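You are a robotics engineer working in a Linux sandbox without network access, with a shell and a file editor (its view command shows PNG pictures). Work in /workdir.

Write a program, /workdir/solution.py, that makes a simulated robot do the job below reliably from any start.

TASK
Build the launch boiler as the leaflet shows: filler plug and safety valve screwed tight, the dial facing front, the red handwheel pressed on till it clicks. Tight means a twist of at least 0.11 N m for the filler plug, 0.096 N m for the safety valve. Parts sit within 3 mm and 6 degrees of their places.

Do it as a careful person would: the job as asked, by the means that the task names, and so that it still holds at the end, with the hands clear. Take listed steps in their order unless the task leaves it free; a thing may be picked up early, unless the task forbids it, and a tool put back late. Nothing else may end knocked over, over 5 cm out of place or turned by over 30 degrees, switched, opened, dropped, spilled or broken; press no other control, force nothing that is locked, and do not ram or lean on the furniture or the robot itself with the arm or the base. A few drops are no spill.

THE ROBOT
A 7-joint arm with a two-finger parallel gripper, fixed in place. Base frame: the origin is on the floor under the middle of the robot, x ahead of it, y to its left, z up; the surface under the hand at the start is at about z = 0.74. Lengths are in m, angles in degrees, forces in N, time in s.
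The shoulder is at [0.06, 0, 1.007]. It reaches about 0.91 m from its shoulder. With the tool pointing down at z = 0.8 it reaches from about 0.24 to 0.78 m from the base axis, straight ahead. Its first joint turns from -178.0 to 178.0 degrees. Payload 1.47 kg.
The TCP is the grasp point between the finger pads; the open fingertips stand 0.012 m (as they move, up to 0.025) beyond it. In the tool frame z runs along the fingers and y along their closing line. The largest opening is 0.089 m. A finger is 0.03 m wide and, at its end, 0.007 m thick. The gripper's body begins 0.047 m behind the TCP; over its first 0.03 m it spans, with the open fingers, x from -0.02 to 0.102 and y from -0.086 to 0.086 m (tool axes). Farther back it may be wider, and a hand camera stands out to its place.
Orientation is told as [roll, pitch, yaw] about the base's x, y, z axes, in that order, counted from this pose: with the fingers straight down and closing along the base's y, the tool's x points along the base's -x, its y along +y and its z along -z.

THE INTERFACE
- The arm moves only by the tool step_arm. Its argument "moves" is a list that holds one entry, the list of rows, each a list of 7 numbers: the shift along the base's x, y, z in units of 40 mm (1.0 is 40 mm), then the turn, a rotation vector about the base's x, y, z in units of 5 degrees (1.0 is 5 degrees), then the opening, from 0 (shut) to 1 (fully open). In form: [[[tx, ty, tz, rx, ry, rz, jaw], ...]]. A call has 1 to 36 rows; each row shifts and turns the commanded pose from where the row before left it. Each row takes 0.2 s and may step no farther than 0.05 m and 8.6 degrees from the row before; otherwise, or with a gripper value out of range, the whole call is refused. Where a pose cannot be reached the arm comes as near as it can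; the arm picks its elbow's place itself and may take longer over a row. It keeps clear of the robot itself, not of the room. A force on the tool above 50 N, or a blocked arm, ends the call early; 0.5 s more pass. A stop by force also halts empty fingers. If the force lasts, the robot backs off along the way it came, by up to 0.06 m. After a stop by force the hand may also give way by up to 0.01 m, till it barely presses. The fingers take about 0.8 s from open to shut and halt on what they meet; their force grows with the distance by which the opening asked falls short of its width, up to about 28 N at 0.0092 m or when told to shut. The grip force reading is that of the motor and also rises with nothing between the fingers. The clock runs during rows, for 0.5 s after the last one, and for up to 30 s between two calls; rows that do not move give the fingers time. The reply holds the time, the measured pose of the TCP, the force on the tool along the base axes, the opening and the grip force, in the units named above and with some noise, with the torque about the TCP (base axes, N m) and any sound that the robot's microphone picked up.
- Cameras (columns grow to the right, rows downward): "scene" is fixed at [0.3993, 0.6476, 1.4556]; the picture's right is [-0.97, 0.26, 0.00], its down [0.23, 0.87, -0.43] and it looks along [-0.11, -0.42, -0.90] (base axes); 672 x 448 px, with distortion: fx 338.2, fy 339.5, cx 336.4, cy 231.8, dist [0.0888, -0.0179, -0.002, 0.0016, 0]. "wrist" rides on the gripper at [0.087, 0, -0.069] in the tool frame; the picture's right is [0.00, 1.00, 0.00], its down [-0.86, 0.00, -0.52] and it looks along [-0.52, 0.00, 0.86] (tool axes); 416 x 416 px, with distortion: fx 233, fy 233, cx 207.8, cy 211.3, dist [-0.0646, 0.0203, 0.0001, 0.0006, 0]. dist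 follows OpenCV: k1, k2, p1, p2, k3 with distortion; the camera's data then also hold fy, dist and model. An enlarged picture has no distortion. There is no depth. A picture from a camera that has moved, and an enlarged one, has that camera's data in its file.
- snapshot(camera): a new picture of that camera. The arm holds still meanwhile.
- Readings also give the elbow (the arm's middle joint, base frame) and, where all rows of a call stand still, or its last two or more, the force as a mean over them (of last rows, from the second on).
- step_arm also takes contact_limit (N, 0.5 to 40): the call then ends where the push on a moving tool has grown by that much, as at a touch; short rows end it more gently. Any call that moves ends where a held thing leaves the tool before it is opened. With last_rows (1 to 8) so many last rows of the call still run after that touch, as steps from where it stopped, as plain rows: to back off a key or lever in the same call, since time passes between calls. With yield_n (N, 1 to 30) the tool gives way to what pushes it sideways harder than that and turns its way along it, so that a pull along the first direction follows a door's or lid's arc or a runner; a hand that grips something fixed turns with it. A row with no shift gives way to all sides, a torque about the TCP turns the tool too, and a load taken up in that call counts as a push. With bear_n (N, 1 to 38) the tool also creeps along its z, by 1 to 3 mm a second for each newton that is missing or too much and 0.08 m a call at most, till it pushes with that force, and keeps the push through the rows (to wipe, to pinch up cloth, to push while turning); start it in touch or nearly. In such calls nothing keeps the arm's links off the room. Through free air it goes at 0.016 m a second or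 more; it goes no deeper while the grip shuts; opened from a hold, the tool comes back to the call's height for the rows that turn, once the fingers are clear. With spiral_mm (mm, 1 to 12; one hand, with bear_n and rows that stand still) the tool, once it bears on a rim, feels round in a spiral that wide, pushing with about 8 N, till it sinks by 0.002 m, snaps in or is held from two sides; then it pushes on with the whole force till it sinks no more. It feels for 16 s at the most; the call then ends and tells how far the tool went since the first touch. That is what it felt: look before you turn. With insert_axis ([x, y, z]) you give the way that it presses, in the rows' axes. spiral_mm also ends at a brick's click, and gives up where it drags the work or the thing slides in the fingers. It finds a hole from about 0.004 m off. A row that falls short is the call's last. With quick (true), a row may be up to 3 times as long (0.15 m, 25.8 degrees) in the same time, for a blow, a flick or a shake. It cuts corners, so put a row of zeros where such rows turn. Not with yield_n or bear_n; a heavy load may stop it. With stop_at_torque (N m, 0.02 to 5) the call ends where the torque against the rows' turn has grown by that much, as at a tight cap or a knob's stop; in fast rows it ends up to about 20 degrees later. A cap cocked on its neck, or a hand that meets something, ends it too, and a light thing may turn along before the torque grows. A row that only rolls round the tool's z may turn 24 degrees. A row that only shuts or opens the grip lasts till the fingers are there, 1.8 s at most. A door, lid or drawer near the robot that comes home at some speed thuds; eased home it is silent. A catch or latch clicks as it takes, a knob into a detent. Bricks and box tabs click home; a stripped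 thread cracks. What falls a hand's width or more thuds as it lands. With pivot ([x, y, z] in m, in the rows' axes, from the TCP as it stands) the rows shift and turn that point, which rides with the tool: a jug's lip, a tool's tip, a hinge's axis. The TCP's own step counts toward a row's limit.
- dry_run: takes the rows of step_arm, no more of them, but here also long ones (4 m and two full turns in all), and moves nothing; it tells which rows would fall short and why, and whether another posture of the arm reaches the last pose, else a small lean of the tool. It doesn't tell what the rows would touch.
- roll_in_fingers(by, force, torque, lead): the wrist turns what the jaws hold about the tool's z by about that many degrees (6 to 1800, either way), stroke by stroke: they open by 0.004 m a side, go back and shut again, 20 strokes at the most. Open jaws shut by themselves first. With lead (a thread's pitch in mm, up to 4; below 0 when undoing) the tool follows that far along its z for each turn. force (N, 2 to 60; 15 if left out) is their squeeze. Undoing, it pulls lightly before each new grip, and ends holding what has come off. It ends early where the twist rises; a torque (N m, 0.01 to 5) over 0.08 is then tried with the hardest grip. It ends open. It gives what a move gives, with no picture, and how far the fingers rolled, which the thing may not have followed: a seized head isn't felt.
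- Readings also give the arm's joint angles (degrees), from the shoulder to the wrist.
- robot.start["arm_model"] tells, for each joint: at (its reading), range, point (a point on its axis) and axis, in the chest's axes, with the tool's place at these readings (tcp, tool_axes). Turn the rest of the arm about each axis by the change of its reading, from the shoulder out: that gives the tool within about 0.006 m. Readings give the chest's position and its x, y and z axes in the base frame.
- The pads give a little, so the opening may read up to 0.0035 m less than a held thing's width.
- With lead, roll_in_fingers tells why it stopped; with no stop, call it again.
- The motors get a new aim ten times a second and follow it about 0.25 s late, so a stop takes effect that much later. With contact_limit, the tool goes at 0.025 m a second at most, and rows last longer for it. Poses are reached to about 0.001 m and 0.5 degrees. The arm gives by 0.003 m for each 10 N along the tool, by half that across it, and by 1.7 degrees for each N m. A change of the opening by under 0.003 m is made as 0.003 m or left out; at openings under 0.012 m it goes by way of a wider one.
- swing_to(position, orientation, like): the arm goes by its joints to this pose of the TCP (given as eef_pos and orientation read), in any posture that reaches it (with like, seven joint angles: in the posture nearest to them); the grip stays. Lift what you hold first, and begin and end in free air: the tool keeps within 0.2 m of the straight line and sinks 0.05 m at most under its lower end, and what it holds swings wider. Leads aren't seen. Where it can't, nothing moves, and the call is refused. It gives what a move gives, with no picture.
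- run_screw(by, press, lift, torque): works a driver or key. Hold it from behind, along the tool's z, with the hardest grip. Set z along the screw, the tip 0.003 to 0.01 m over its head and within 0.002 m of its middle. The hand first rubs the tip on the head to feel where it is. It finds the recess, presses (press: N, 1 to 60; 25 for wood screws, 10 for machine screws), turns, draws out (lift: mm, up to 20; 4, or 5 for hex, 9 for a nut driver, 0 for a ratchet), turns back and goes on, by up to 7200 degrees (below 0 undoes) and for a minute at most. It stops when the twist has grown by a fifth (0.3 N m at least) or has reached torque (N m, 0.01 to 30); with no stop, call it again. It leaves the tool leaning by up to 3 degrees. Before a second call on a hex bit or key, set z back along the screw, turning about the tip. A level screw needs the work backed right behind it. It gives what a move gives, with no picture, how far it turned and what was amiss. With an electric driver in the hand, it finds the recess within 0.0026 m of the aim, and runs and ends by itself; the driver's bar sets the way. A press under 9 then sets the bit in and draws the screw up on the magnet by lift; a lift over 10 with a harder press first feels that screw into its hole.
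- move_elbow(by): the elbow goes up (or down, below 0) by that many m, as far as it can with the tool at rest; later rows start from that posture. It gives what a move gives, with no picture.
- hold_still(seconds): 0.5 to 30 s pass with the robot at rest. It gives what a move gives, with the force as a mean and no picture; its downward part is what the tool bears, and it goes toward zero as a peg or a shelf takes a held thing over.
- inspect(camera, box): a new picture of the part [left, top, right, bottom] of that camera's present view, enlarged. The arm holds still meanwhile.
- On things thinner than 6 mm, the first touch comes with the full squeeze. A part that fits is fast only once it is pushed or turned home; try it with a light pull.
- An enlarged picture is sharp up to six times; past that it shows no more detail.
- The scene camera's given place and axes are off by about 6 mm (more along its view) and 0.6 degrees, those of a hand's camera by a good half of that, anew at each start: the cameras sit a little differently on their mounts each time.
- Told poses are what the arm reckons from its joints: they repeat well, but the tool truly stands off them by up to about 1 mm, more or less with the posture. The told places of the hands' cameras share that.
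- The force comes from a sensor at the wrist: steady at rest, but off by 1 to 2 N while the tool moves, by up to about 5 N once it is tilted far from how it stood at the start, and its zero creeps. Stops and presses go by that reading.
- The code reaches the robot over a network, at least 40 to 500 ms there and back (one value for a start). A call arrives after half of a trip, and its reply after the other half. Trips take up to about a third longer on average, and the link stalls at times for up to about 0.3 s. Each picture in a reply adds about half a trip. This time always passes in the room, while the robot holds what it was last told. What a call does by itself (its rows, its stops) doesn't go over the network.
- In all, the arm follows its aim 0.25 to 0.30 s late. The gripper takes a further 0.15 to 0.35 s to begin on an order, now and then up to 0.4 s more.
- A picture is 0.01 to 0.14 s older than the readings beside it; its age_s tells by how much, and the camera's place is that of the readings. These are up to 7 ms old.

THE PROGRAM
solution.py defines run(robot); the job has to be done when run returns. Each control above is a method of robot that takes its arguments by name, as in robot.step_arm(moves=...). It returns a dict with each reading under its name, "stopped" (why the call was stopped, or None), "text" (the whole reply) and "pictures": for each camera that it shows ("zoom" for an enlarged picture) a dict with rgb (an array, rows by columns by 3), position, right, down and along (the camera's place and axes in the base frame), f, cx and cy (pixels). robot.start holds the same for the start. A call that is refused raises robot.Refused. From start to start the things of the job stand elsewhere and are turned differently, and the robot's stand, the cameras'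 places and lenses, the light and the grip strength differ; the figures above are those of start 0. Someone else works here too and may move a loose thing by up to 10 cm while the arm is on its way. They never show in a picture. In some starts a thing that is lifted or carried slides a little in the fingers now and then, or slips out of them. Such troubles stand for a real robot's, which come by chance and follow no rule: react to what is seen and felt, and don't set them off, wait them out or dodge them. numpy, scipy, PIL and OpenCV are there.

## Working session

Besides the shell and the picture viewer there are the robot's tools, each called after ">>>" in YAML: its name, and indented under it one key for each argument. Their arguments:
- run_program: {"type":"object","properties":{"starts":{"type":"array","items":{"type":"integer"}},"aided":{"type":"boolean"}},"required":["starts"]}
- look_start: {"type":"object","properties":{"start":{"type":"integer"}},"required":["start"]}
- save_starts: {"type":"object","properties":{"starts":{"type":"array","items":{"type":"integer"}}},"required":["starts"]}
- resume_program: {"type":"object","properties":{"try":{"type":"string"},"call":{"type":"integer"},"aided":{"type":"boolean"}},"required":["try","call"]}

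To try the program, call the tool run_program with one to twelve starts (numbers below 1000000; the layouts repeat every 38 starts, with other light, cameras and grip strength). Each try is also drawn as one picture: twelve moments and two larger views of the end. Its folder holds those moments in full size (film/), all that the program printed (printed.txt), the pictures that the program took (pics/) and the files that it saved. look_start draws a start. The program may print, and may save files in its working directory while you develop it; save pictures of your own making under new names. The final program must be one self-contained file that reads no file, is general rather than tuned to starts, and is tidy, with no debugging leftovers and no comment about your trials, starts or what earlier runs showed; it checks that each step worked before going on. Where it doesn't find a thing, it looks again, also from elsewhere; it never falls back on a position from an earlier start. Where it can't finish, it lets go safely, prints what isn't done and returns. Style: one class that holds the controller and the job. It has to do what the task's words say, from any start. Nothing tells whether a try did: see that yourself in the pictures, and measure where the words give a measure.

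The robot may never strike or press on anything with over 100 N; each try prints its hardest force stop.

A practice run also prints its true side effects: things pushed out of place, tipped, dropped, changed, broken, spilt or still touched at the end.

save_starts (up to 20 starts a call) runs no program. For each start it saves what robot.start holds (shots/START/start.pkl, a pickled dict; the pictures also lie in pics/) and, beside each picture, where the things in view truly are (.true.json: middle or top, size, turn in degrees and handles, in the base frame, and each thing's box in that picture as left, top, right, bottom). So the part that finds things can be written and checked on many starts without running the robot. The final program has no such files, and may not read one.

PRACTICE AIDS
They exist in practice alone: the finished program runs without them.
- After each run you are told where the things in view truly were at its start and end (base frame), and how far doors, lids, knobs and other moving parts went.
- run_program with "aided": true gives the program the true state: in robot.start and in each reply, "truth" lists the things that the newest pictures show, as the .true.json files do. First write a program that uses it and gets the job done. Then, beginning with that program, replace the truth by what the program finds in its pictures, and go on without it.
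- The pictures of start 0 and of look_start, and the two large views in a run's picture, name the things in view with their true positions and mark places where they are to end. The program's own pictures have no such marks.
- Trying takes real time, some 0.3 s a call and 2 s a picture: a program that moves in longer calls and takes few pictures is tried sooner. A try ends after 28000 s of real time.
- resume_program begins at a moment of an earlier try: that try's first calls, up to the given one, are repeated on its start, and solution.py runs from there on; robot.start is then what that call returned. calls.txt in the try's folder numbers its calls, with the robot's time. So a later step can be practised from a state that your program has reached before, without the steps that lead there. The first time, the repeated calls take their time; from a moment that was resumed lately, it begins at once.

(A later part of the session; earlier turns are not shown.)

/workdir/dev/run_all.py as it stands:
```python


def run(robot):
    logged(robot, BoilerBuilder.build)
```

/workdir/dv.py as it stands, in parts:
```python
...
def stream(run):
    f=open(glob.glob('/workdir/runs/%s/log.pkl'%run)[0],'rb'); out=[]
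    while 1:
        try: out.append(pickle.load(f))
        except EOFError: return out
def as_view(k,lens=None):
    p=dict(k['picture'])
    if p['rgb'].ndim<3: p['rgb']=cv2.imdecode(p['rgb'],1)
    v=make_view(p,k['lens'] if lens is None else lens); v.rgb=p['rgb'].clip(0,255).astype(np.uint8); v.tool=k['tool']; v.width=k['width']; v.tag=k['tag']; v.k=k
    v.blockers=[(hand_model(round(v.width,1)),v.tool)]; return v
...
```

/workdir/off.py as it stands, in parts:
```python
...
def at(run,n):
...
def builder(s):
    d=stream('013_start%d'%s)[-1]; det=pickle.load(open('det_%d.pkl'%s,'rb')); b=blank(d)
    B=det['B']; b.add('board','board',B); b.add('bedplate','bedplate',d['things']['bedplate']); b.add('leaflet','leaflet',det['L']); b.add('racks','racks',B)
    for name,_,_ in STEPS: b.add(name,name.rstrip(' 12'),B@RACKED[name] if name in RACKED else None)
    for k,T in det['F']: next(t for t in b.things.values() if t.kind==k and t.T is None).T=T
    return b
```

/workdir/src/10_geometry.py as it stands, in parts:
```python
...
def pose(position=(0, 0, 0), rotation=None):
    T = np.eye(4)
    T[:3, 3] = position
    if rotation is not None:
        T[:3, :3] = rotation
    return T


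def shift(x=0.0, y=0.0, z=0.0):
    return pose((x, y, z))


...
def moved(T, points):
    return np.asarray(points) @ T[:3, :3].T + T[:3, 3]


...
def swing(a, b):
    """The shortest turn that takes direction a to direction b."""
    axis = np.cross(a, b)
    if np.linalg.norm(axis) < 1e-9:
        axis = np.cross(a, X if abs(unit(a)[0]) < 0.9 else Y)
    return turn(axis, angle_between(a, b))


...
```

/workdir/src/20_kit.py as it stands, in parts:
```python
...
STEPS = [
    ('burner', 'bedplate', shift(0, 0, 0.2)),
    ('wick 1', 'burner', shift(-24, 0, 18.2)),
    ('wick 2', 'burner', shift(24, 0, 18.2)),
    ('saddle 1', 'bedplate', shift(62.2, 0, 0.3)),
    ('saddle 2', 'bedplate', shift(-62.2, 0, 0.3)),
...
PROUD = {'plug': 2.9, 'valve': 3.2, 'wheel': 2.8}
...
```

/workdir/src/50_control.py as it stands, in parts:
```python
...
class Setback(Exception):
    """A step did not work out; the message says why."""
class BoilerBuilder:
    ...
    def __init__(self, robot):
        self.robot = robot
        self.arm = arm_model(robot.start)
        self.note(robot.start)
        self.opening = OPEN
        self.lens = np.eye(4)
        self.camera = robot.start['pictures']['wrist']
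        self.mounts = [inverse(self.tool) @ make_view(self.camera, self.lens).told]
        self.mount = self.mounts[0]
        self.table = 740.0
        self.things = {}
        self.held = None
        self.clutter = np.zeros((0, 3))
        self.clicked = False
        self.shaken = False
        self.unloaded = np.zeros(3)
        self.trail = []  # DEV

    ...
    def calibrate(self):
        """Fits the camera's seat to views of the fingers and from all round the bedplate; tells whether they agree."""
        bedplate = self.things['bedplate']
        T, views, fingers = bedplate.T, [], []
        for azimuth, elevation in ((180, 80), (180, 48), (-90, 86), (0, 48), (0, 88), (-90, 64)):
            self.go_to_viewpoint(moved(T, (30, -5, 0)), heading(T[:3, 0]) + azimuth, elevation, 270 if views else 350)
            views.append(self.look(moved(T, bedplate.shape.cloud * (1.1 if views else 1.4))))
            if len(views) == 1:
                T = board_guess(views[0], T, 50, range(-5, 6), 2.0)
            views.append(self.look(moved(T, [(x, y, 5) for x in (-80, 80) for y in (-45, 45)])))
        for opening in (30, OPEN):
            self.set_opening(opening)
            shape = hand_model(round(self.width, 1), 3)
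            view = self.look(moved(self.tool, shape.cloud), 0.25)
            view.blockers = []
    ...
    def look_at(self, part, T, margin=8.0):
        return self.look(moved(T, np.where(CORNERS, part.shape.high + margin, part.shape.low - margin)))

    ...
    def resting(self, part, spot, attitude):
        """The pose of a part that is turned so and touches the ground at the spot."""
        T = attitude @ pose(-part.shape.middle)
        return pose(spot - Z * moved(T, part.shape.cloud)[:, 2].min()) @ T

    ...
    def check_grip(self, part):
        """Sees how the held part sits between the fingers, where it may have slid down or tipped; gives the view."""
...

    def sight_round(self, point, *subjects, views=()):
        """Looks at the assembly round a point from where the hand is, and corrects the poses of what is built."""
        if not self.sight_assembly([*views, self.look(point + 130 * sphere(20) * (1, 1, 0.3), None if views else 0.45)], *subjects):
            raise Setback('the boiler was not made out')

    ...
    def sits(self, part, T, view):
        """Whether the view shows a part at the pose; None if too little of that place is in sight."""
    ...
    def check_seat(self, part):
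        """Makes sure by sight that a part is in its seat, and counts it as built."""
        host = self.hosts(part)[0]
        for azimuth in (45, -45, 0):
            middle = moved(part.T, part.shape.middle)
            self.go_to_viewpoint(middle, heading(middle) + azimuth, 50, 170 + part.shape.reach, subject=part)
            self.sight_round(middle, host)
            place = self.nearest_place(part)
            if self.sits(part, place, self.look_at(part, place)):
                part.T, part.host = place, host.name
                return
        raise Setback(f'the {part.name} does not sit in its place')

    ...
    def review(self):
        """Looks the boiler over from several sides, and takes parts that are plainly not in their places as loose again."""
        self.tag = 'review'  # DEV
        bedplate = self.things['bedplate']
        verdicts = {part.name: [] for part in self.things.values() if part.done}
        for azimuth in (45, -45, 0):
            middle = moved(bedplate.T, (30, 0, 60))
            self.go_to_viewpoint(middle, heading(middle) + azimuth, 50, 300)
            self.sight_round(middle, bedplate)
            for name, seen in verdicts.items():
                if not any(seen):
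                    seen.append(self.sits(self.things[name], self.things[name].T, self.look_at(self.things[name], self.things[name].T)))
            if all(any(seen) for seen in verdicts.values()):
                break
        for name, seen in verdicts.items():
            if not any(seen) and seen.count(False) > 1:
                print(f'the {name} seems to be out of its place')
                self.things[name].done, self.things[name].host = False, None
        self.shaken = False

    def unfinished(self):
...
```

```bash
cd /workdir && cat > ed.py <<'E'
def sub(f,a,b):
    import glob; f=glob.glob('/workdir/src/%s*'%f)[0] if f[0].isdigit() else f
    s=open(f).read(); assert s.count(a)==1,(f,a,s.count(a)); open(f,'w').write(s.replace(a,b))
E
python - <<'E'
from ed import sub
sub('50','''    def sight_round(self, point, *subjects, views=()):''','''    def sight_round(self, point, *subjects, views=(), detail=None):''')
sub('50',"(1, 1, 0.3), None if views else 0.45)]","(1, 1, 0.3), detail)]")
sub('50',"self.sight_round(middle, host)","self.sight_round(middle, host, detail=0.55)")
sub('50',"self.sight_round(middle, bedplate)","self.sight_round(middle, bedplate, detail=0.55)")
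sub('50','''        self.clicked = False
        for attempt in range(4):''','''        self.clicked &= part.kind != 'wheel'
        for attempt in range(4):''')
sub('50','''            if self.sits(part, place, self.look_at(part, place)):
''','''            view = self.look_at(part, place)
            if any(self.sits(part, shift(z=-sunk) @ place, view) for sunk in {0, PROUD.get(part.kind, 0)}):
''')
sub('50','''        bedplate = self.things['bedplate']
        verdicts = {part.name: [] for part in self.things.values() if part.done}
        for azimuth in (45, -45, 0):
            middle = moved(bedplate.T, (30, 0, 60))
''','''        self.shaken, bedplate = False, self.things['bedplate']
        verdicts = {part.name: [] for part in self.things.values() if part.done}
        for azimuth in (45, -45, 0):
            doubtful = [self.things[name] for name, seen in verdicts.items() if not any(seen)]
            if not doubtful:
                break
            middle = moved(bedplate.T, (30, 0, 60))
''')
sub('50','''            for name, seen in verdicts.items():
                if not any(seen):
                    seen.append(self.sits(self.things[name], self.things[name].T, self.look_at(self.things[name], self.things[name].T)))
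            if all(any(seen) for seen in verdicts.values()):
                break
''','''            for part in doubtful:
                verdicts[part.name].append(self.sits(part, part.T, self.look_at(part, part.T)))
''')
sub('50','''False, None
        self.shaken = False
''','''False, None
''')
E
cat > t21.py <<'E'
from off import *
for s in [int(a) for a in sys.argv[1:]]:
    b=builder(s); out=[]; t0=time.time()
    for name,host,seat in STEPS:
        p=b.things[name]; o=''; t=time.time(); plan=None
        try:
            for _ in range(4):
                if p.T is None: raise Setback('none')
                plan=b.plan(p); o+=' %s%.1f/%.0f/w%.0f'%('' if plan.spin is not None else 'via ',plan.cost,plan.pitch,plan.width)
                p.T=plan.goal
                if plan.spin is not None: break
                R=pose(rotation=p.T[:3,:3]); p.T=b.resting(p,moved(p.T,p.shape.middle)*(1,1,0)+Z*(b.table+12),swing(R[:3,2],Z)@R if R[2,2]>.9 else R)
        except Setback as e: o+=' FAIL'; 
        p.T=b.things[host].T@seat; p.host=host
        if 'via' in o or 'FAIL' in o or plan.cost>3 or time.time()-t>3 or s==7: out.append('%s%s (%.0fs)'%(name,o,time.time()-t))
    print(s,'t%.0f'%(time.time()-t0),' | '.join(out),flush=True)
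E
nproc; for s in "0 2 3" "4 5 7" "10 17 20" "27 32 35"; do OMP_NUM_THREADS=1 OPENBLAS_NUM_THREADS=1 python t21.py $s & done; wait
cat > t22.py <<'E'
from off import *
for run in sorted(glob.glob('runs/%s'%sys.argv[1])):
    S=[k for k in stream(run[5:]) if 'picture' in k]; prev=None; out=[]
    b=at(run[5:],S[30]['n'])
    for k in S:
        if not k['held']: prev=None; continue
        name,grip=k['held']
        if prev==name: continue
        prev=name
        for n,T in k['things'].items(): b.things[n].T=T
        p=b.held=b.things[name]; p.grip=grip; v=as_view(k); b.tool=k['tool']; b.look_at=lambda *a:v
        c=moved(grip,p.shape.middle); p.contact=np.array([0,0,min(c[2],18)])
        b.say=lambda *a: out.append((name,k['n'])+a)
        try: b.check_grip(p)
        except Setback as e: out.append((name,'X'))
        m=[float(x) for x in out[-1][-1].strip('()').replace('|','').split()] if out[-1][-1]!='X' else [9]*6
        if max(np.abs(m[:3]))<1.6 and max(np.abs(m[3:]))<1.6 and float(out[-1][2][-4:])>0.65: out.pop()
    print(run,*[' '.join(map(str,o)) for o in out],sep='\n   ',flush=True)
E
for s in '018_start[02]' '018_start2?' '018_start[45]' 018_start33; do OMP_NUM_THREADS=1 OPENBLAS_NUM_THREADS=1 python t22.py "$s" & done; wait
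```

```text
2
0 t78 wick 1 2.8/0/w12 (22s) | wick 2 2.9/0/w12 (14s) | barrel 1.3/0/w54 (5s) | plug 1.7/0/w22 (6s) | dome 1.4/0/w30 (4s) | separator 3.4/45/w36 (7s) | separator top 1.4/0/w16 (3s) | funnel via 6.3/90/w22 0.9/0/w22 (3s) | funnel top 1.6/0/w30 (6s)
27 t97 wick 1 2.7/0/w12 (19s) | wick 2 2.7/0/w12 (18s) | barrel 1.3/0/w54 (5s) | plug via 9.4/75/w22 1.4/0/w22 (19s) | dome 1.4/0/w30 (4s) | wheel 2.0/0/w32 (5s) | separator 4.5/75/w36 (11s) | separator top 1.4/0/w16 (4s) | funnel top 1.7/8/w30 (4s)
4 t130 wick 1 2.7/0/w12 (20s) | wick 2 2.7/0/w12 (16s) | barrel 1.3/0/w54 (5s) | plug 1.7/0/w22 (6s) | valve via 3.0/90/w15 5.5/30/w15 (15s) | dome via 1.9/105/w30 6.1/75/w30 (42s) | wheel 2.0/0/w32 (6s) | separator top 2.1/15/w16 (9s) | funnel top 6.6/82/w30 (3s)
10 t148 wick 1 3.6/0/w12 (11s) | wick 2 2.8/0/w12 (17s) | barrel 1.3/0/w54 (5s) | plug via 2.8/90/w22 5.9/82/w22 (44s) | dome 1.4/0/w30 (5s) | wheel 2.2/0/w32 (6s) | separator via 3.4/120/w36 5.4/75/w36 (39s) | separator top 2.1/22/w16 (12s) | funnel top 1.8/8/w30 (4s)
32 t66 wick 1 6.6/75/w12 (10s) | wick 2 2.7/0/w12 (16s) | plug 5.3/52/w22 (11s) | dome 1.4/0/w30 (4s) | wheel 1.7/8/w32 (3s) | separator top 2.1/15/w16 (13s) | funnel top 1.6/0/w30 (5s)
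2 t95 wick 1 2.7/0/w12 (14s) | wick 2 2.7/0/w12 (19s) | plug 1.7/0/w22 (7s) | dome via 3.4/120/w30 5.7/75/w30 (33s) | wheel 1.5/0/w32 (3s) | separator 1.4/22/w36 (4s) | separator top 1.4/0/w16 (5s) | funnel top 1.6/0/w30 (5s)
17 t92 burner via 3.1/52/w84 1.0/0/w30 (15s) | wick 1 2.7/0/w12 (13s) | wick 2 3.5/8/w12 (7s) | plug via 3.4/90/w22 5.7/82/w22 (31s) | dome 1.8/8/w30 (6s) | wheel 2.6/38/w32 (5s) | separator top 1.4/0/w16 (5s) | funnel top 1.6/0/w30 (6s)
3 t78 wick 1 2.7/0/w12 (12s) | wick 2 2.7/0/w12 (15s) | plug 1.7/0/w22 (7s) | dome 4.9/68/w30 (14s) | wheel 1.9/0/w32 (5s) | separator top 1.4/0/w16 (5s) | funnel top via 8.6/120/w30 3.9/52/w30 (15s)
5 t125 wick 1 4.8/22/w12 (6s) | wick 2 2.7/0/w12 (13s) | plug 8.2/68/w22 (29s) | dome 1.4/0/w30 (5s) | wheel 2.2/8/w32 (6s) | separator via 3.5/120/w36 6.3/75/w36 (38s) | separator top 3.6/60/w16 (9s) | funnel top via 9.0/120/w30 5.5/82/w30 (16s)
35 t96 wick 1 6.6/22/w12 (15s) | wick 2 2.7/0/w12 (17s) | plug 1.7/0/w22 (6s) | valve 7.4/52/w15 (6s) | dome 1.4/0/w30 (5s) | wheel 2.1/0/w32 (7s) | separator 4.3/60/w36 (9s) | separator top 1.4/0/w16 (5s) | funnel via 2.8/105/w22 4.9/75/w22 (22s)
20 t48 wick 1 2.7/0/w12 (14s) | wick 2 3.0/0/w12 (5s) | plug 1.7/0/w22 (3s) | dome via 4.3/128/w30 5.8/82/w30 (15s) | separator top 2.9/45/w16 (4s)
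7 t42 burner 1.0/0/w30 (1s) | wick 1 3.2/8/w12 (7s) | wick 2 2.7/0/w12 (6s) | saddle 1 0.9/0/w12 (0s) | saddle 2 0.9/0/w12 (0s) | shield 1 0.8/0/w4 (0s) | shield 2 0.8/0/w4 (0s) | barrel 1.7/-8/w54 (0s) | plug via 2.1/90/w22 5.8/82/w22 (14s) | valve 1.4/0/w12 (1s) | dome 1.4/0/w30 (2s) | dial 0.8/0/w12 (0s) | wheel 2.0/0/w32 (2s) | separator 5.7/68/w36 (5s) | separator top 1.5/0/w16 (2s) | bend 0.9/0/w6 (0s) | funnel 0.9/0/w22 (0s) | funnel top 1.6/0/w30 (1s)
runs/018_start4
   wick 1 44 in hand s0.87 (0.3 0.4 1.7 | -0.1 -0.8 -0.0)
   shield 1 74 in hand s0.97 (0.0 1.0 1.6 | -0.5 6.8 -0.6)
runs/018_start33
   wick 1 37 in hand s0.87 (-0.3 0.3 -1.8 | -0.1 1.4 0.0)
   saddle 2 66 in hand s0.87 (-0.4 -0.1 -0.2 | 0.5 4.0 -0.1)
   valve 128 in hand s0.73 (0.3 -0.0 1.1 | -0.0 -2.3 -0.0)
runs/018_start0
   dial 117 in hand s0.83 (0.0 -0.0 -0.8 | -0.1 -1.6 -0.0)
   bend 158 in hand s0.82 (-0.2 -0.7 -1.7 | -0.1 -2.9 0.1)
runs/018_start20
   wick 2 44 in hand s0.87 (0.1 0.0 -0.4 | 0.2 1.6 0.0)
   valve 102 in hand s0.80 (-0.4 0.1 1.8 | -0.2 -0.9 0.0)
   wheel 133 in hand s0.89 (0.9 0.1 -0.8 | -0.1 -1.8 -0.0)
   separator 141 in hand s0.95 (-0.3 0.2 3.0 | 0.2 -0.1 0.0)
   bend 155 in hand s0.82 (-0.1 0.6 -1.0 | 0.3 -3.2 0.3)
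runs/018_start5
   saddle 1 51 in hand s0.87 (-0.1 -0.1 4.2 | 0.0 -0.3 -0.1)
   plug 88 in hand s0.99 (0.9 -0.2 1.8 | 0.1 0.4 -0.0)
   valve 118 in hand s0.67 (-0.0 0.2 2.9 | -0.1 -0.0 0.0)
   bend 176 in hand s0.79 (-0.2 0.3 0.4 | 0.4 -5.6 0.1)
runs/018_start2
   plug 90 in hand s0.94 (-1.4 0.1 1.9 | -0.0 0.9 -0.0)
   dome 113 in hand s0.69 (1.1 -0.0 2.4 | 0.0 -4.2 0.0)
runs/018_start23
   burner 37 in hand s0.90 (-0.5 0.0 3.3 | -0.0 -0.2 0.1)
   shield 2 97 in hand s0.96 (-0.0 -0.3 3.8 | 0.2 0.0 0.3)
   bend 170 in hand s0.83 (-0.1 -0.4 -0.5 | -0.4 -4.2 -0.1)
runs/018_start25
   barrel 99 in hand s0.65 (-0.0 0.0 -0.2 | 0.3 0.1 -0.1)
   valve 115 in hand s0.79 (-0.2 0.2 -0.7 | 0.2 -1.7 0.0)
```

```bash
cd /workdir && ls && wc -l src/*.py dev/*.py && cat mk.sh && cat src/50_control.py
```

```text
col.pkl
det_0.pkl
det_10.pkl
det_17.pkl
det_2.pkl
det_20.pkl
det_27.pkl
det_3.pkl
det_32.pkl
det_35.pkl
det_4.pkl
det_5.pkl
det_7.pkl
dev
dv.py
ed.py
lab.pkl
lens007.pkl
lens009.pkl
lg.sh
m1.py
m10.py
m11.py
m2.py
m3.py
m4.py
m5.py
m6.py
m7.py
m8.py
m9.py
mk.sh
mont.py
obs.pkl
off.py
pics
runs
shots
solution.py
src
src_018
st.py
start0
t1.py
t10.py
t11.py
t12.py
t13.py
t14.py
t15.py
t16.py
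t17.py
t18.py
t19.py
t2.py
t20.py
t21.py
t22.py
t3.py
t4.py
t5.py
t6.py
t7.py
t8.py
t9.py
tab.py
tab2.py
v
   211 src/10_geometry.py
   184 src/20_kit.py
   162 src/25_robot.py
   191 src/30_vision.py
    73 src/35_finding.py
   233 src/37_search.py
   954 src/50_control.py
    93 dev/base.py
    21 dev/e1.py
    41 dev/e2.py
    29 dev/e3.py
    26 dev/e4.py
    57 dev/keep.py
    24 dev/resume.py
     4 dev/run_all.py
    17 dev/run_close.py
     9 dev/run_survey.py
    35 dev/x1.py
    14 dev/x2.py
  2378 total
cat src/*.py dev/keep.py ${1:-dev/run_all.py} > solution.py; python -m pyflakes solution.py 2>/dev/null | head; python -c "import ast;ast.parse(open('solution.py').read())"
# ------------------------------------------------------------------ the job

class Setback(Exception):
    """A step did not work out; the message says why."""


class BoilerBuilder:
    """Drives the arm and builds the boiler."""

    def __init__(self, robot):
        self.robot = robot
        self.arm = arm_model(robot.start)
        self.note(robot.start)
        self.opening = OPEN
        self.lens = np.eye(4)
        self.camera = robot.start['pictures']['wrist']
        self.mounts = [inverse(self.tool) @ make_view(self.camera, self.lens).told]
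        self.mount = self.mounts[0]
        self.table = 740.0
        self.things = {}
        self.held = None
        self.clutter = np.zeros((0, 3))
        self.clicked = False
        self.shaken = False
        self.unloaded = np.zeros(3)
        self.trail = []  # DEV

    # -------------------------------------------------------------- moving

    def note(self, reply):
        self.reply = reply
        self.tool = pose(np.array(reply['eef_pos']) * 1000,
                         Rotation.from_euler('xyz', reply['orientation'], degrees=True).as_matrix()) @ TOOL_DOWN
        self.aim = self.tool
        self.joints = np.array(reply['joint angles'], float)
        self.width = reply['width'] * 1000
        self.force = np.array(reply['wrist_force'], float)
        return reply

    def rows_to(self, poses, start):
        rows = []
        for T in poses:
            rows.append([*((T[:3, 3] - start[:3, 3]) / 40).tolist(),
                         *(rotation_vector(T[:3, :3] @ start[:3, :3].T) / 5).tolist(), float(self.opening / OPEN)])
            start = T
        return rows

    def follow(self, poses, step=40.0, rest=1, **options):
        """Moves the tool through the poses; gives the reason if it was stopped on the way."""
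        way = [self.aim]
        for T in poses:
            way += between(way[-1], T, step, min(8.0, step))
        way += way[-1:] * rest
        for first in range(0, len(way) - 1, 36):
            self.step(self.rows_to(way[first + 1:first + 37], way[first]), **options)
            if self.reply['stopped']:
                return self.reply['stopped']
            self.aim = way[min(first + 36, len(way) - 1)]
        return None

    def step(self, rows, **options):
        """One call of the arm; a load that has left the fingers meanwhile is a setback."""
        try:
            self.note(self.robot.step_arm(moves=[rows], **options))
        except self.robot.Refused as refusal:
            raise Setback(f'the arm refused a move: {refusal}')
        if 'heard' in self.reply['text']: self.say('heard', self.reply['text'].partition('heard:')[2])  # DEV
        if self.reply['stopped']: self.say('stopped:', self.reply['stopped'], self.force)  # DEV
        self.clicked |= any(sound in self.reply['text'].partition('heard:')[2] for sound in ('snap', 'click'))
        if self.held is not None and (self.width < self.opening + 1.5 or 'left the tool' in (self.reply['stopped'] or '')):
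            self.lose_load()

    def lose_load(self):
        part, self.held, self.shaken = self.held, None, True
        part.last_seen, part.T = (self.tool @ part.grip)[:3, 3], None
        raise Setback(f'the {part.name} slipped out of the fingers')

    def settle_at(self, tool, within=0.3):
        """Steps to a pose close by until the readings agree with it."""
        for _ in range(4):
            if apart(tool, self.tool) <= within or self.follow([tool @ inverse(self.tool) @ self.aim], step=4, rest=2):
                break

    def set_opening(self, opening):
        self.opening = float(np.clip(opening, 0, OPEN))
        self.follow([self.aim], rest=3)

    def obstacles(self, *without):
        """Points on everything that stands on the table."""
        return np.vstack([self.clutter] + [moved(thing.T, thing.shape.cloud) for thing in self.things.values()
                                           if thing.T is not None and thing is not self.held
                                           and not any(thing is other for other in without)])

    def ground_gap(self, points):
        """The least height of a set of points over the board or the table."""
        level = np.full(points.shape[:-1], self.table)
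        if 'board' in self.things:
            board = self.things['board']
            p = moved(inverse(board.T), points)[..., :2]
            level[((p > board.shape.low[:2] - 1) & (p < board.shape.high[:2] + 1)).all(-1)] += BOARD_THICKNESS
        return (points[..., 2] - level).min(-1)

    def room_at(self, tool, width, cloud):
        """The hand's clearance at a pose."""
        return min(hand_gaps(tool, width, cloud)[0], self.ground_gap(moved(tool, hand_corners(width))))

    def is_free(self, way, cloud, margin=8.0):
        """Whether hand, load and forearm keep clear along a way of (tool pose, joints)."""
        for tool, joints in way:
            if self.room_at(tool, round(self.width), cloud) < margin:
                return False
            if self.held is not None:
                T, shape = tool @ self.held.grip, self.held.shape
                p = moved(inverse(T), cloud)
                if (np.maximum(shape.low - p, p - shape.high).max(1) < margin).any() \
                        or self.ground_gap(moved(T, shape.cloud)) < margin:
                    return False
            if joints is not None and not self.forearm_is_clear(joints, cloud):
                return False
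        return True

    def forearm_is_clear(self, joints, cloud):
        points = forward(self.arm, joints)[1]
        links = np.vstack([np.linspace(points[3], points[5], 8), points[6:]])
        high = cloud[cloud[:, 2] > links[:, 2].min() - 85]
        return links[:, 2].min() > self.table + 95 and not (np.linalg.norm(high[:, None] - links, axis=2) < 85).any()

    def raised(self, tool, height, seed):
        """A reachable pose over the given one, drawn toward the robot if need be, and its joints."""
        inward = unit((self.arm.points[0] - tool[:3, 3]) * (1, 1, 0))
        for pull in (0, 20, 45, 80, 120):
            T = pose(Z * max(0, height - tool[2, 3]) + inward * pull) @ tool
            joints = joints_for(self.arm, T, seed)
            if joints is not None:
                return T, joints
        return None

    def route(self, goal):
        """A clear way to the goal: up as far as is needed, across as the joints turn, and down."""
        end = joints_for(self.arm, goal)
        if end is None:
            return None
        cloud = self.obstacles()
        near = np.linalg.norm((goal - self.tool)[:2, 3]) < 70
        for height in self.table + np.array([0, 90, 130, 170, 210, 250, 290, 340][0 if near else 2:]):
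            first, last = self.raised(self.tool, height, self.joints), self.raised(goal, height, end)
            if first is None or last is None:
                continue
            count = int(max(np.linalg.norm(last[0][:3, 3] - first[0][:3, 3]) / 15, abs(last[1] - first[1]).max() / 4)) + 1
            across = [(forward(self.arm, q)[0], q) for q in np.linspace(first[1], last[1], count + 1)[1:]]
            if self.is_free(across[1:-1], cloud) and self.is_free(
                    [(T, None) for T in between(self.tool, first[0])[1:] + between(last[0], goal)[:-1]], cloud, 1.0):
                return [first[0]] + [T for T, _ in across[1:-1:2]] + [last[0], goal]
        return None

    def travel(self, goal, speed=40.0):
        """Takes the tool through free air to the goal."""
        for attempt in range(3):
            way = self.route(goal)
            stopped = self.follow(way, step=speed) if way else 'no clear way'
            if not stopped and 4 < apart(goal, self.tool) < 15:
                stopped = self.follow([goal], rest=3)
            if not stopped and apart(goal, self.tool) < 5:
                return
            self.say('travel:', stopped, '%.1f' % apart(goal, self.tool), np.round(self.joints), np.round(joints_for(self.arm, goal) if way else 0))  # DEV
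            if attempt < 2:
                self.reset_posture(goal)
        raise Setback(f'the arm did not get there: {stopped or "it fell short"}')

    def reset_posture(self, goal):
        """Rises, and swings by the joints to an elbow-up posture high over the goal."""
        first = self.raised(self.tool, self.table + 320, self.joints)
        if first is not None:
            self.follow([self.tool @ shift(z=-min(30.0, max(0.0, first[0][2, 3] - self.tool[2, 3]))), first[0]])
        last = self.raised(goal, self.table + 340, None)
        if last is not None and self.tool[2, 3] > self.table + 220:
            T, joints = last
            orientation = Rotation.from_matrix((T @ TOOL_DOWN)[:3, :3]).as_euler('xyz', degrees=True)
            try:
                self.note(self.robot.swing_to(position=(T[:3, 3] / 1000).tolist(), orientation=orientation.tolist(),
                                              like=joints.tolist()))
            except self.robot.Refused:
                pass

    # -------------------------------------------------------------- looking

    def look(self, points=None, detail=None):
        """A picture from the hand's camera, enlarged about the points; in several parts if `detail` (mm a pixel) needs it."""
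        wrist = self.camera
        size = np.array(wrist['rgb'].shape[1::-1])
        low, high, side = np.zeros(2), size, size.min()
        if points is not None:
            p = moved(inverse(self.tool @ self.mount @ self.lens), points)
            rays = p[:, :2] / np.maximum(p[:, 2:], 1.0)
            square = np.minimum((rays ** 2).sum(1, keepdims=True), 2.0)
            pixels = rays * (1 + wrist['dist'][0] * square + wrist['dist'][1] * square ** 2) * wrist['f'] + (wrist['cx'], wrist['cy'])
            low, high = (pixels.min(0) - 4).clip(0, size), (pixels.max(0) + 4).clip(0, size)
            side = np.clip(min(max(high - low), detail * side * wrist['f'] / p[:, 2].mean() if detail else side), 70, side)
        counts = np.maximum(1, np.ceil((high - low - 0.15 * side) / (side - 6))).astype(int)
        us, vs = (np.clip((low[k] + high[k] - side) / 2 + (np.arange(n) - (n - 1) / 2) * (side - 6), 0, size[k] - side)
                  for k, n in enumerate(counts))
        picture = stitched([self.robot.inspect(camera='wrist', box=[int(u), int(v), int(u) + int(side), int(v) + int(side)])
                            ['pictures']['zoom'] for v in vs for u in us])
        view = make_view(picture, self.lens)
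        if len(self.mounts) < 30:
            self.mounts.append(inverse(self.tool) @ view.told)
            self.mount = pose(np.median([T[:3, 3] for T in self.mounts], axis=0),
                              Rotation.from_matrix([T[:3, :3] for T in self.mounts]).mean().as_matrix())
        self.tool = view.tool = view.told @ inverse(self.mount)
        view.width = self.width
        view.blockers = [(hand_model(round(self.width, 1)), view.tool)]
        self.keep(view, picture)  # DEV
        return view

    def viewpoint(self, target, azimuth, elevation, distance, above):
        """The tool pose from which the camera sees the target along the azimuth, so far above its picture's middle."""
        slope = angle_between(self.mount[:3, 2], Z)
        R = turn(Z, azimuth) @ turn(Y, elevation - 90 + slope - above) @ TOOL_DOWN
        ray = (turn(Z, azimuth) @ turn(Y, elevation))[:3, 0]
        return pose(np.asarray(target) - ray * distance - R[:3, :3] @ self.mount[:3, 3]) @ R

    def go_to_viewpoint(self, target, azimuth, elevation, distance, above=6.0, subject=None):
        """Goes to the clear and comfortable viewpoint that comes nearest to the one asked for."""
        cloud, choices = self.obstacles(), []
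        others = self.obstacles(subject) - target
        others = others[others[:, 2] > 0]
        for swerve in (0, 20, -20, 45, -45, 75, -75, 110, -110):
            for flatter in (0, 10, 20, -10, -20):
                for farther in (0, 50, 100):
                    tool = self.viewpoint(target, azimuth + swerve, elevation - flatter, distance + farther, above)
                    choices.append((abs(swerve) / 30 + abs(flatter) / 12 + farther / 50, tool))
        best = (np.inf, None)
        for cost, tool in sorted(choices, key=lambda choice: choice[0]):
            if subject is not None and cost < best[0]:
                ray = unit((tool @ self.mount)[:3, 3] - target)
                aside = np.linalg.norm(np.cross(others[others @ ray > 10], ray), axis=1).min(initial=99)
                cost += max(0, 15 - aside) / 4
            if cost < best[0]:
                joints = joints_for(self.arm, tool)
                if cost + awkwardness(joints) < best[0] and self.is_free([(tool, joints)], cloud, 14):
                    best = (cost + awkwardness(joints), tool)
        if best[1] is None:
            raise Setback('no place to look from')
        self.travel(best[1])

    def add(self, name, kind, T):
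        self.things[name] = SimpleNamespace(name=name, kind=kind, shape=SHAPES[kind], T=T, last_seen=None, host=None,
                                            done=False, tries=0, tried_holds=Counter())
        return self.things[name]

    def board_views(self):
        """Pictures that may show the board: the fixed camera's, then the hand's from one place after another."""
        size = self.robot.start['pictures']['scene']['rgb'].shape[1::-1]
        yield make_view(self.robot.inspect(camera='scene', box=[0, 0, *size])['pictures']['zoom'], np.eye(4))
        for azimuth in (30, 0, 60, -30):
            tool = self.viewpoint(moved(turn(Z, azimuth), (480, 0, self.table)), azimuth + 90, 70, 520, 5)
            self.reset_posture(tool)
            self.travel(tool)
            yield self.look()

    def find_bedplate(self):
        """Finds the board roughly, then the bedplate on it and how the camera sits on the hand."""
< truncated lines 354-776 >
...=25 + KINDS[part.kind].entry) @ goal @ inverse(part.grip), 25)
        try:
            self.check_grip(part)
        except Setback as setback:
            print(setback)
        self.follow([shift(z=18) @ goal @ inverse(part.grip)], step=4, contact_limit=4)
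        self.weigh()
        self.lower(goal, 9, 3.0)
        self.ease()
        self.let_go(opening)
        if part.kind in LOOSE and part.T[2, 2] > 0.9:
            middle = moved(part.T, part.shape.middle)
            upright = swing(part.T[:3, 2], Z) @ pose(rotation=part.T[:3, :3])
            part.T = self.resting(part, (*middle[:2], moved(part.T, part.shape.cloud)[:, 2].min()), upright)

    # -------------------------------------------------------------- setting parts in

    def hosts(self, part):
        """What a part sits on."""
        return [self.things[name] for name in (HOSTS[part.name], 'separator top')[:1 + (part.kind == 'bend')]]

    def seat(self, part):
        """The pose in which a part is set in: the bend spans two unions, and screws and wheel stand proud at first."""
        hosts = self.hosts(part)
        T = hosts[0].T @ SEATS[part.name]
        if part.kind == 'bend':
            near, far = moved(T, (-20, 0, 0)), moved(hosts[1].T, (0, 0, 17))
            return pose((*(near + far)[:2] / 2, T[2, 3])) @ turn(Z, heading(far - near))
        return T @ shift(z=PROUD.get(part.kind, 0))

    def carry_along(self, thing, T):
        """Gives a thing a new pose, and takes along what is built on it."""
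        change, thing.T = T @ inverse(thing.T), T
        for other in self.things.values():
            if other.host == thing.name:
                self.carry_along(other, change @ other.T)

    def sight_assembly(self, views, *subjects):
        """Fits what is built to the views, so that its poses are as the arm finds them from here; tells whether it was seen."""
        bedplate, barrel = self.things['bedplate'], self.things['barrel']
        built = list({thing.name: thing for thing in (bedplate, barrel, *subjects) if thing is bedplate or thing.host}.values())
        things = [[thing.shape, thing.T, self.prepare(views, thing), PLAY.get(thing.kind, SNUG)] for thing in built]
        lens = fit_lens(things, [view for thing in things for view in thing[2]], self.lens, (4, 2.5, 1.5, 1, 0.7, 0.5), (1.0, 0.1))
        supports, counts = np.transpose([edge_support(*thing[:3]) for thing in things])
        change = views[0].told @ self.lens @ inverse(views[0].told @ lens)
        middle = subjects[0].T[:3, 3]
        change = pose(moved(change, middle)) @ turn(Z, rotation_vector(change)[2]) @ pose(-middle)
        self.say('assembly', (moved(change, middle) - middle).round(1), 'yaw %.2f' % rotation_vector(change)[2], *['%s %s s%.2f n%d' % (b.name, (departure(b.T, t[1])[:3]).round(1), s, n) for b, t, s, n in zip(built, things, supports, counts)])  # DEV
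        if counts.sum() < 100 or supports @ counts < 0.4 * counts.sum():
            return False
        for thing, (_, T, _, _) in zip(built, things):
            self.carry_along(thing, change @ T)
        return True

    def sight_round(self, point, *subjects, views=(), detail=None):
        """Looks at the assembly round a point from where the hand is, and corrects the poses of what is built."""
        if not self.sight_assembly([*views, self.look(point + 130 * sphere(20) * (1, 1, 0.3), detail)], *subjects):
            raise Setback('the boiler was not made out')

    def hover(self, part, plan):
        """Brings the held part just over its seat and aims by sight; gives the seat."""
        above = shift(z=KINDS[part.kind].entry + 12)
        for attempt in range(3):
            tool = above @ self.seat(part) @ plan.spin @ inverse(part.grip)
            if attempt and apart(tool, self.aim) < 3:
                break
            self.travel(tool, 25)
            view = self.check_grip(part)
            try:
                self.sight_round(self.seat(part)[:3, 3], *self.hosts(part), views=[view])
            except Setback:
                if part.kind != 'barrel':
                    raise
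        goal = self.seat(part) @ plan.spin
        if self.room_at(goal @ inverse(part.grip), plan.release, self.obstacles()) < -0.5:
            raise Setback(f'the {part.name} has slid too far in the fingers')
        self.settle_at(above @ goal @ inverse(part.grip), 0.6)
        return goal

    def set_in(self, part, plan):
        """Takes the held part to its seat, works it in and lets it go."""
        entry = KINDS[part.kind].entry
        self.clicked &= part.kind != 'wheel'
        for attempt in range(4):
            goal = self.hover(part, plan)
            self.weigh()
            self.lower(goal, entry)
            if attempt > 1 and self.height_over(goal) > entry - 2:
                self.bear_down(8, 3, spiral_mm=2.5)
                self.lower(goal, entry)
            away = (self.tool @ part.grip - goal)[:3, 3]
            entered = -3 < away[2] < (max(2, entry - 2.5) if attempt else max(2, entry / 2.5)) and np.linalg.norm(away[:2]) < 3.5
            self.say('seated' if entered else 'STUCK', self.where(inverse(goal) @ self.tool @ part.grip, 1), self.force - self.unloaded)  # DEV
            self.ease()
            if entered:
                self.let_go(plan.release)
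                part.T = goal
                return
            self.follow([shift(z=entry + 12 - self.height_over(goal)) @ self.tool], step=3)
        raise Setback(f'the {part.name} did not go in')

    def sits(self, part, T, view):
        """Whether the view shows a part at the pose; None if too little of that place is in sight."""
        own = self.prepare([view], part)
        give = (1.5 if part.kind == 'barrel' else 0.5, 0.5, 2, 2, 2, 30 if KINDS[part.kind].round else 2)
        guesses = [np.eye(4), shift(z=4)] + [about(part.shape.middle, turn(axis, angle)) @ shift(z=3)
                                             for axis in (X, Y) for angle in (6, -6)]
        fits = [fitted(part.kind, T @ guess, own, (2.5, 1.5, 1, 0.7, 0.5), give) for guess in guesses]
        one = max(fits, key=lambda one: one.support - 0.02 * self.misfit(part, T, one.T))
        count = len(edges_in_view(part.shape, T, own[0])[0])
        self.say('sits', part.name, self.where(inverse(T) @ one.T, 1), 's%.2f n%d' % (one.support, count))  # DEV
        if count < 0.25 * len(visible_edges(part.shape, moved(inverse(T), view.T[:3, 3]))[0]):
            return None
        return one.support > 0.45 and self.misfit(part, T, one.T) < 2.2

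    def misfit(self, part, place, T):
        """How far a pose is from a place, in mm or in steps of two degrees; a round part may be turned at will."""
        turned = np.linalg.norm(rotation_vector(inverse(place) @ T))
        angle = angle_between(place[:3, 2], T[:3, 2]) if KINDS[part.kind].round else turned
        return max(np.linalg.norm(moved(place, part.shape.middle) - moved(T, part.shape.middle)), angle / 2)

    def nearest_place(self, part):
        """The pose in its seat that comes nearest to the part's own."""
        traits, seat = KINDS[part.kind], self.seat(part)
        return min((about_middle(part.kind, seat @ spin, flip) for spin in traits.turns for flip in traits.flips),
                   key=lambda place: apart(place, part.T))

    def check_seat(self, part):
        """Makes sure by sight that a part is in its seat, and counts it as built."""
        host = self.hosts(part)[0]
        for azimuth in (45, -45, 0):
            middle = moved(part.T, part.shape.middle)
            self.go_to_viewpoint(middle, heading(middle) + azimuth, 50, 170 + part.shape.reach, subject=part)
            self.sight_round(middle, host, detail=0.55)
            place = self.nearest_place(part)
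            view = self.look_at(part, place)
            if any(self.sits(part, shift(z=-sunk) @ place, view) for sunk in {0, PROUD.get(part.kind, 0)}):
                part.T, part.host = place, host.name
                return
        raise Setback(f'the {part.name} does not sit in its place')

    def come_down_on(self, part, height, width):
        """Brings the fingertips, opened to the width, straight down to 4 mm over a height on a part that is set in."""
        top = inverse(part.T) @ self.seat(part) @ shift(z=height + tip_reach(width))
        grips = [top @ turn(Z, angle) @ TOOL_DOWN for angle in range(0, 360, 30)]
        postures = [(joints_for(self.arm, part.T @ grip), grip) for grip in grips]
        grip = min(postures, key=lambda one: np.inf if one[0] is None else abs(one[0][6] + 60))[1]
        self.set_opening(width + 10 * (part.kind in TWISTS))
        self.travel(shift(z=40) @ part.T @ grip)
        self.sight_round(part.T[:3, 3], *self.hosts(part))
        if self.follow([shift(z=4) @ part.T @ grip], step=4, contact_limit=4):
            self.follow([shift(z=30) @ self.tool], step=10)
            raise Setback(f'the fingers met something on the way to the {part.name}')
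        return part.T @ grip

    def tighten(self, part):
        """Screws a part that stands in its bush down until it takes well over the twist that is asked for."""
        width, height = {'plug': (22, 11), 'valve': (16, 9)}[part.kind]
        tool = self.come_down_on(part, height, width)
        self.settle_at(tool)
        try:
            self.note(self.robot.roll_in_fingers(by=1500, torque=1.45 * TWISTS[part.kind], lead=1.0))
        except self.robot.Refused as refusal:
            raise Setback(f'the arm refused to turn the {part.name}: {refusal}')
        stopped = self.reply['stopped'] or ''
        self.say('roll', self.where(inverse(tool) @ self.tool, 1), self.joints[6], stopped, self.reply.get('fingers rolled'), self.reply['text'].partition('heard')[2])  # DEV
        self.let_go(width + 10)
        if 'torque asked' not in stopped:
            raise Setback(f'the {part.name} did not come tight')

    def press_home(self, part):
        """Presses the wheel down with the fingertips, harder each time, until it clicks."""
        tool = self.come_down_on(part, part.shape.high[2], 8)
        self.settle_at(shift(z=4) @ tool)
        self.weigh()
        self.follow([shift(z=-6) @ tool], step=1, contact_limit=3)
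        self.say('touch', (self.tool - tool)[:3, 3].round(1), self.force - self.unloaded)  # DEV
        for force in (14, 21, 28, 36):
            if not self.clicked and (self.tool - tool)[2, 3] > -6:
                self.bear_down(force, 6)
                self.say('press', force, (self.tool - tool)[:3, 3].round(1), self.force - self.unloaded, self.clicked)  # DEV
        self.follow([shift(z=8) @ self.tool], step=2, rest=0)
        self.follow([shift(z=35) @ self.aim], step=12)
        if not self.clicked:
            raise Setback(f'the {part.name} did not click')

    # -------------------------------------------------------------- the job as a whole

    def advance(self, part):
        """Takes a part one move nearer to being built in."""
        self.tag = part.name  # DEV
        views = self.locate(part)
        if self.misfit(part, self.nearest_place(part), part.T) > 2.2 + PROUD.get(part.kind, 0):
            plan = self.plan(part)
            self.say('plan', part.name, 'via' if plan.spin is None else 'final', 'cost %.1f pitch %.0f w%.0f open %.0f/%.0f' % (plan.cost, plan.pitch, plan.width, plan.opening, plan.release), 'tip', moved(inverse(plan.grip), Z * tip_reach(plan.width)).round(1), 'lean %.0f %.0f' % tuple(angle_between((T @ inverse(plan.grip))[:3, 2], -Z) for T in (plan.start, plan.goal)))  # DEV
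            part.tried_holds[plan.width, plan.pitch] += 0.4
            self.pick(part, plan, views)
            if plan.spin is None:
                self.set_down(plan.goal, plan.release)
                return
            self.set_in(part, plan)
        self.check_seat(part)
        if part.kind in TWISTS:
            self.tighten(part)
        elif part.kind == 'wheel':
            self.press_home(part)
        part.T, part.done = shift(z=-PROUD.get(part.kind, 0)) @ part.T, True
        self.checkpoint(part.name)  # DEV

    def review(self):
        """Looks the boiler over from several sides, and takes parts that are plainly not in their places as loose again."""
        self.tag = 'review'  # DEV
        self.shaken, bedplate = False, self.things['bedplate']
        verdicts = {part.name: [] for part in self.things.values() if part.done}
        for azimuth in (45, -45, 0):
            doubtful = [self.things[name] for name, seen in verdicts.items() if not any(seen)]
            if not doubtful:
                break
            middle = moved(bedplate.T, (30, 0, 60))
            self.go_to_viewpoint(middle, heading(middle) + azimuth, 50, 300)
            self.sight_round(middle, bedplate, detail=0.55)
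            for part in doubtful:
                verdicts[part.name].append(self.sits(part, part.T, self.look_at(part, part.T)))
        for name, seen in verdicts.items():
            if not any(seen) and seen.count(False) > 1:
                print(f'the {name} seems to be out of its place')
                self.things[name].done, self.things[name].host = False, None

    def unfinished(self):
        return [name for name, _, _ in STEPS if name not in self.things or not self.things[name].done]

    def build(self):
        """Works through the leaflet's steps, trying each again after a setback, and looks the result over."""
        self.tag = 'cal'  # DEV
        self.find_bedplate()
        self.tag = 'sweep'  # DEV
        self.survey()
        while self.unfinished():
            part = self.things[self.unfinished()[0]]
            part.tries += 1
            if part.tries > 14:
                raise Setback(f'the {part.name} could not be put in its place')
            try:
                if self.held is not None:
                    self.set_down(self.held.T, self.held.room)
                if not self.shaken:
                    part.host = None
                    self.advance(part)
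                if self.shaken or not self.unfinished():
                    self.review()
            except Setback as setback:
                print(setback)

    def finish(self):
        """Lets go of what is still held, takes the hand clear and tells what is not done."""
        try:
            if self.held is not None:
                self.set_down(self.held.T, self.held.room)
        except Setback as setback:
            print(setback)
        try:
            if self.held is not None:
                self.follow([shift(z=self.table - self.tool[2, 3]) @ self.tool], step=4, contact_limit=3)
                self.let_go(self.held.room)
            clear = self.raised(self.tool, self.table + 320, self.joints)
            if clear is not None:
                self.follow([clear[0]], step=20)
        except Setback as setback:
            print(setback)
        print('not done: ' + ', '.join(self.unfinished()) if self.unfinished() else 'the boiler is built')
```

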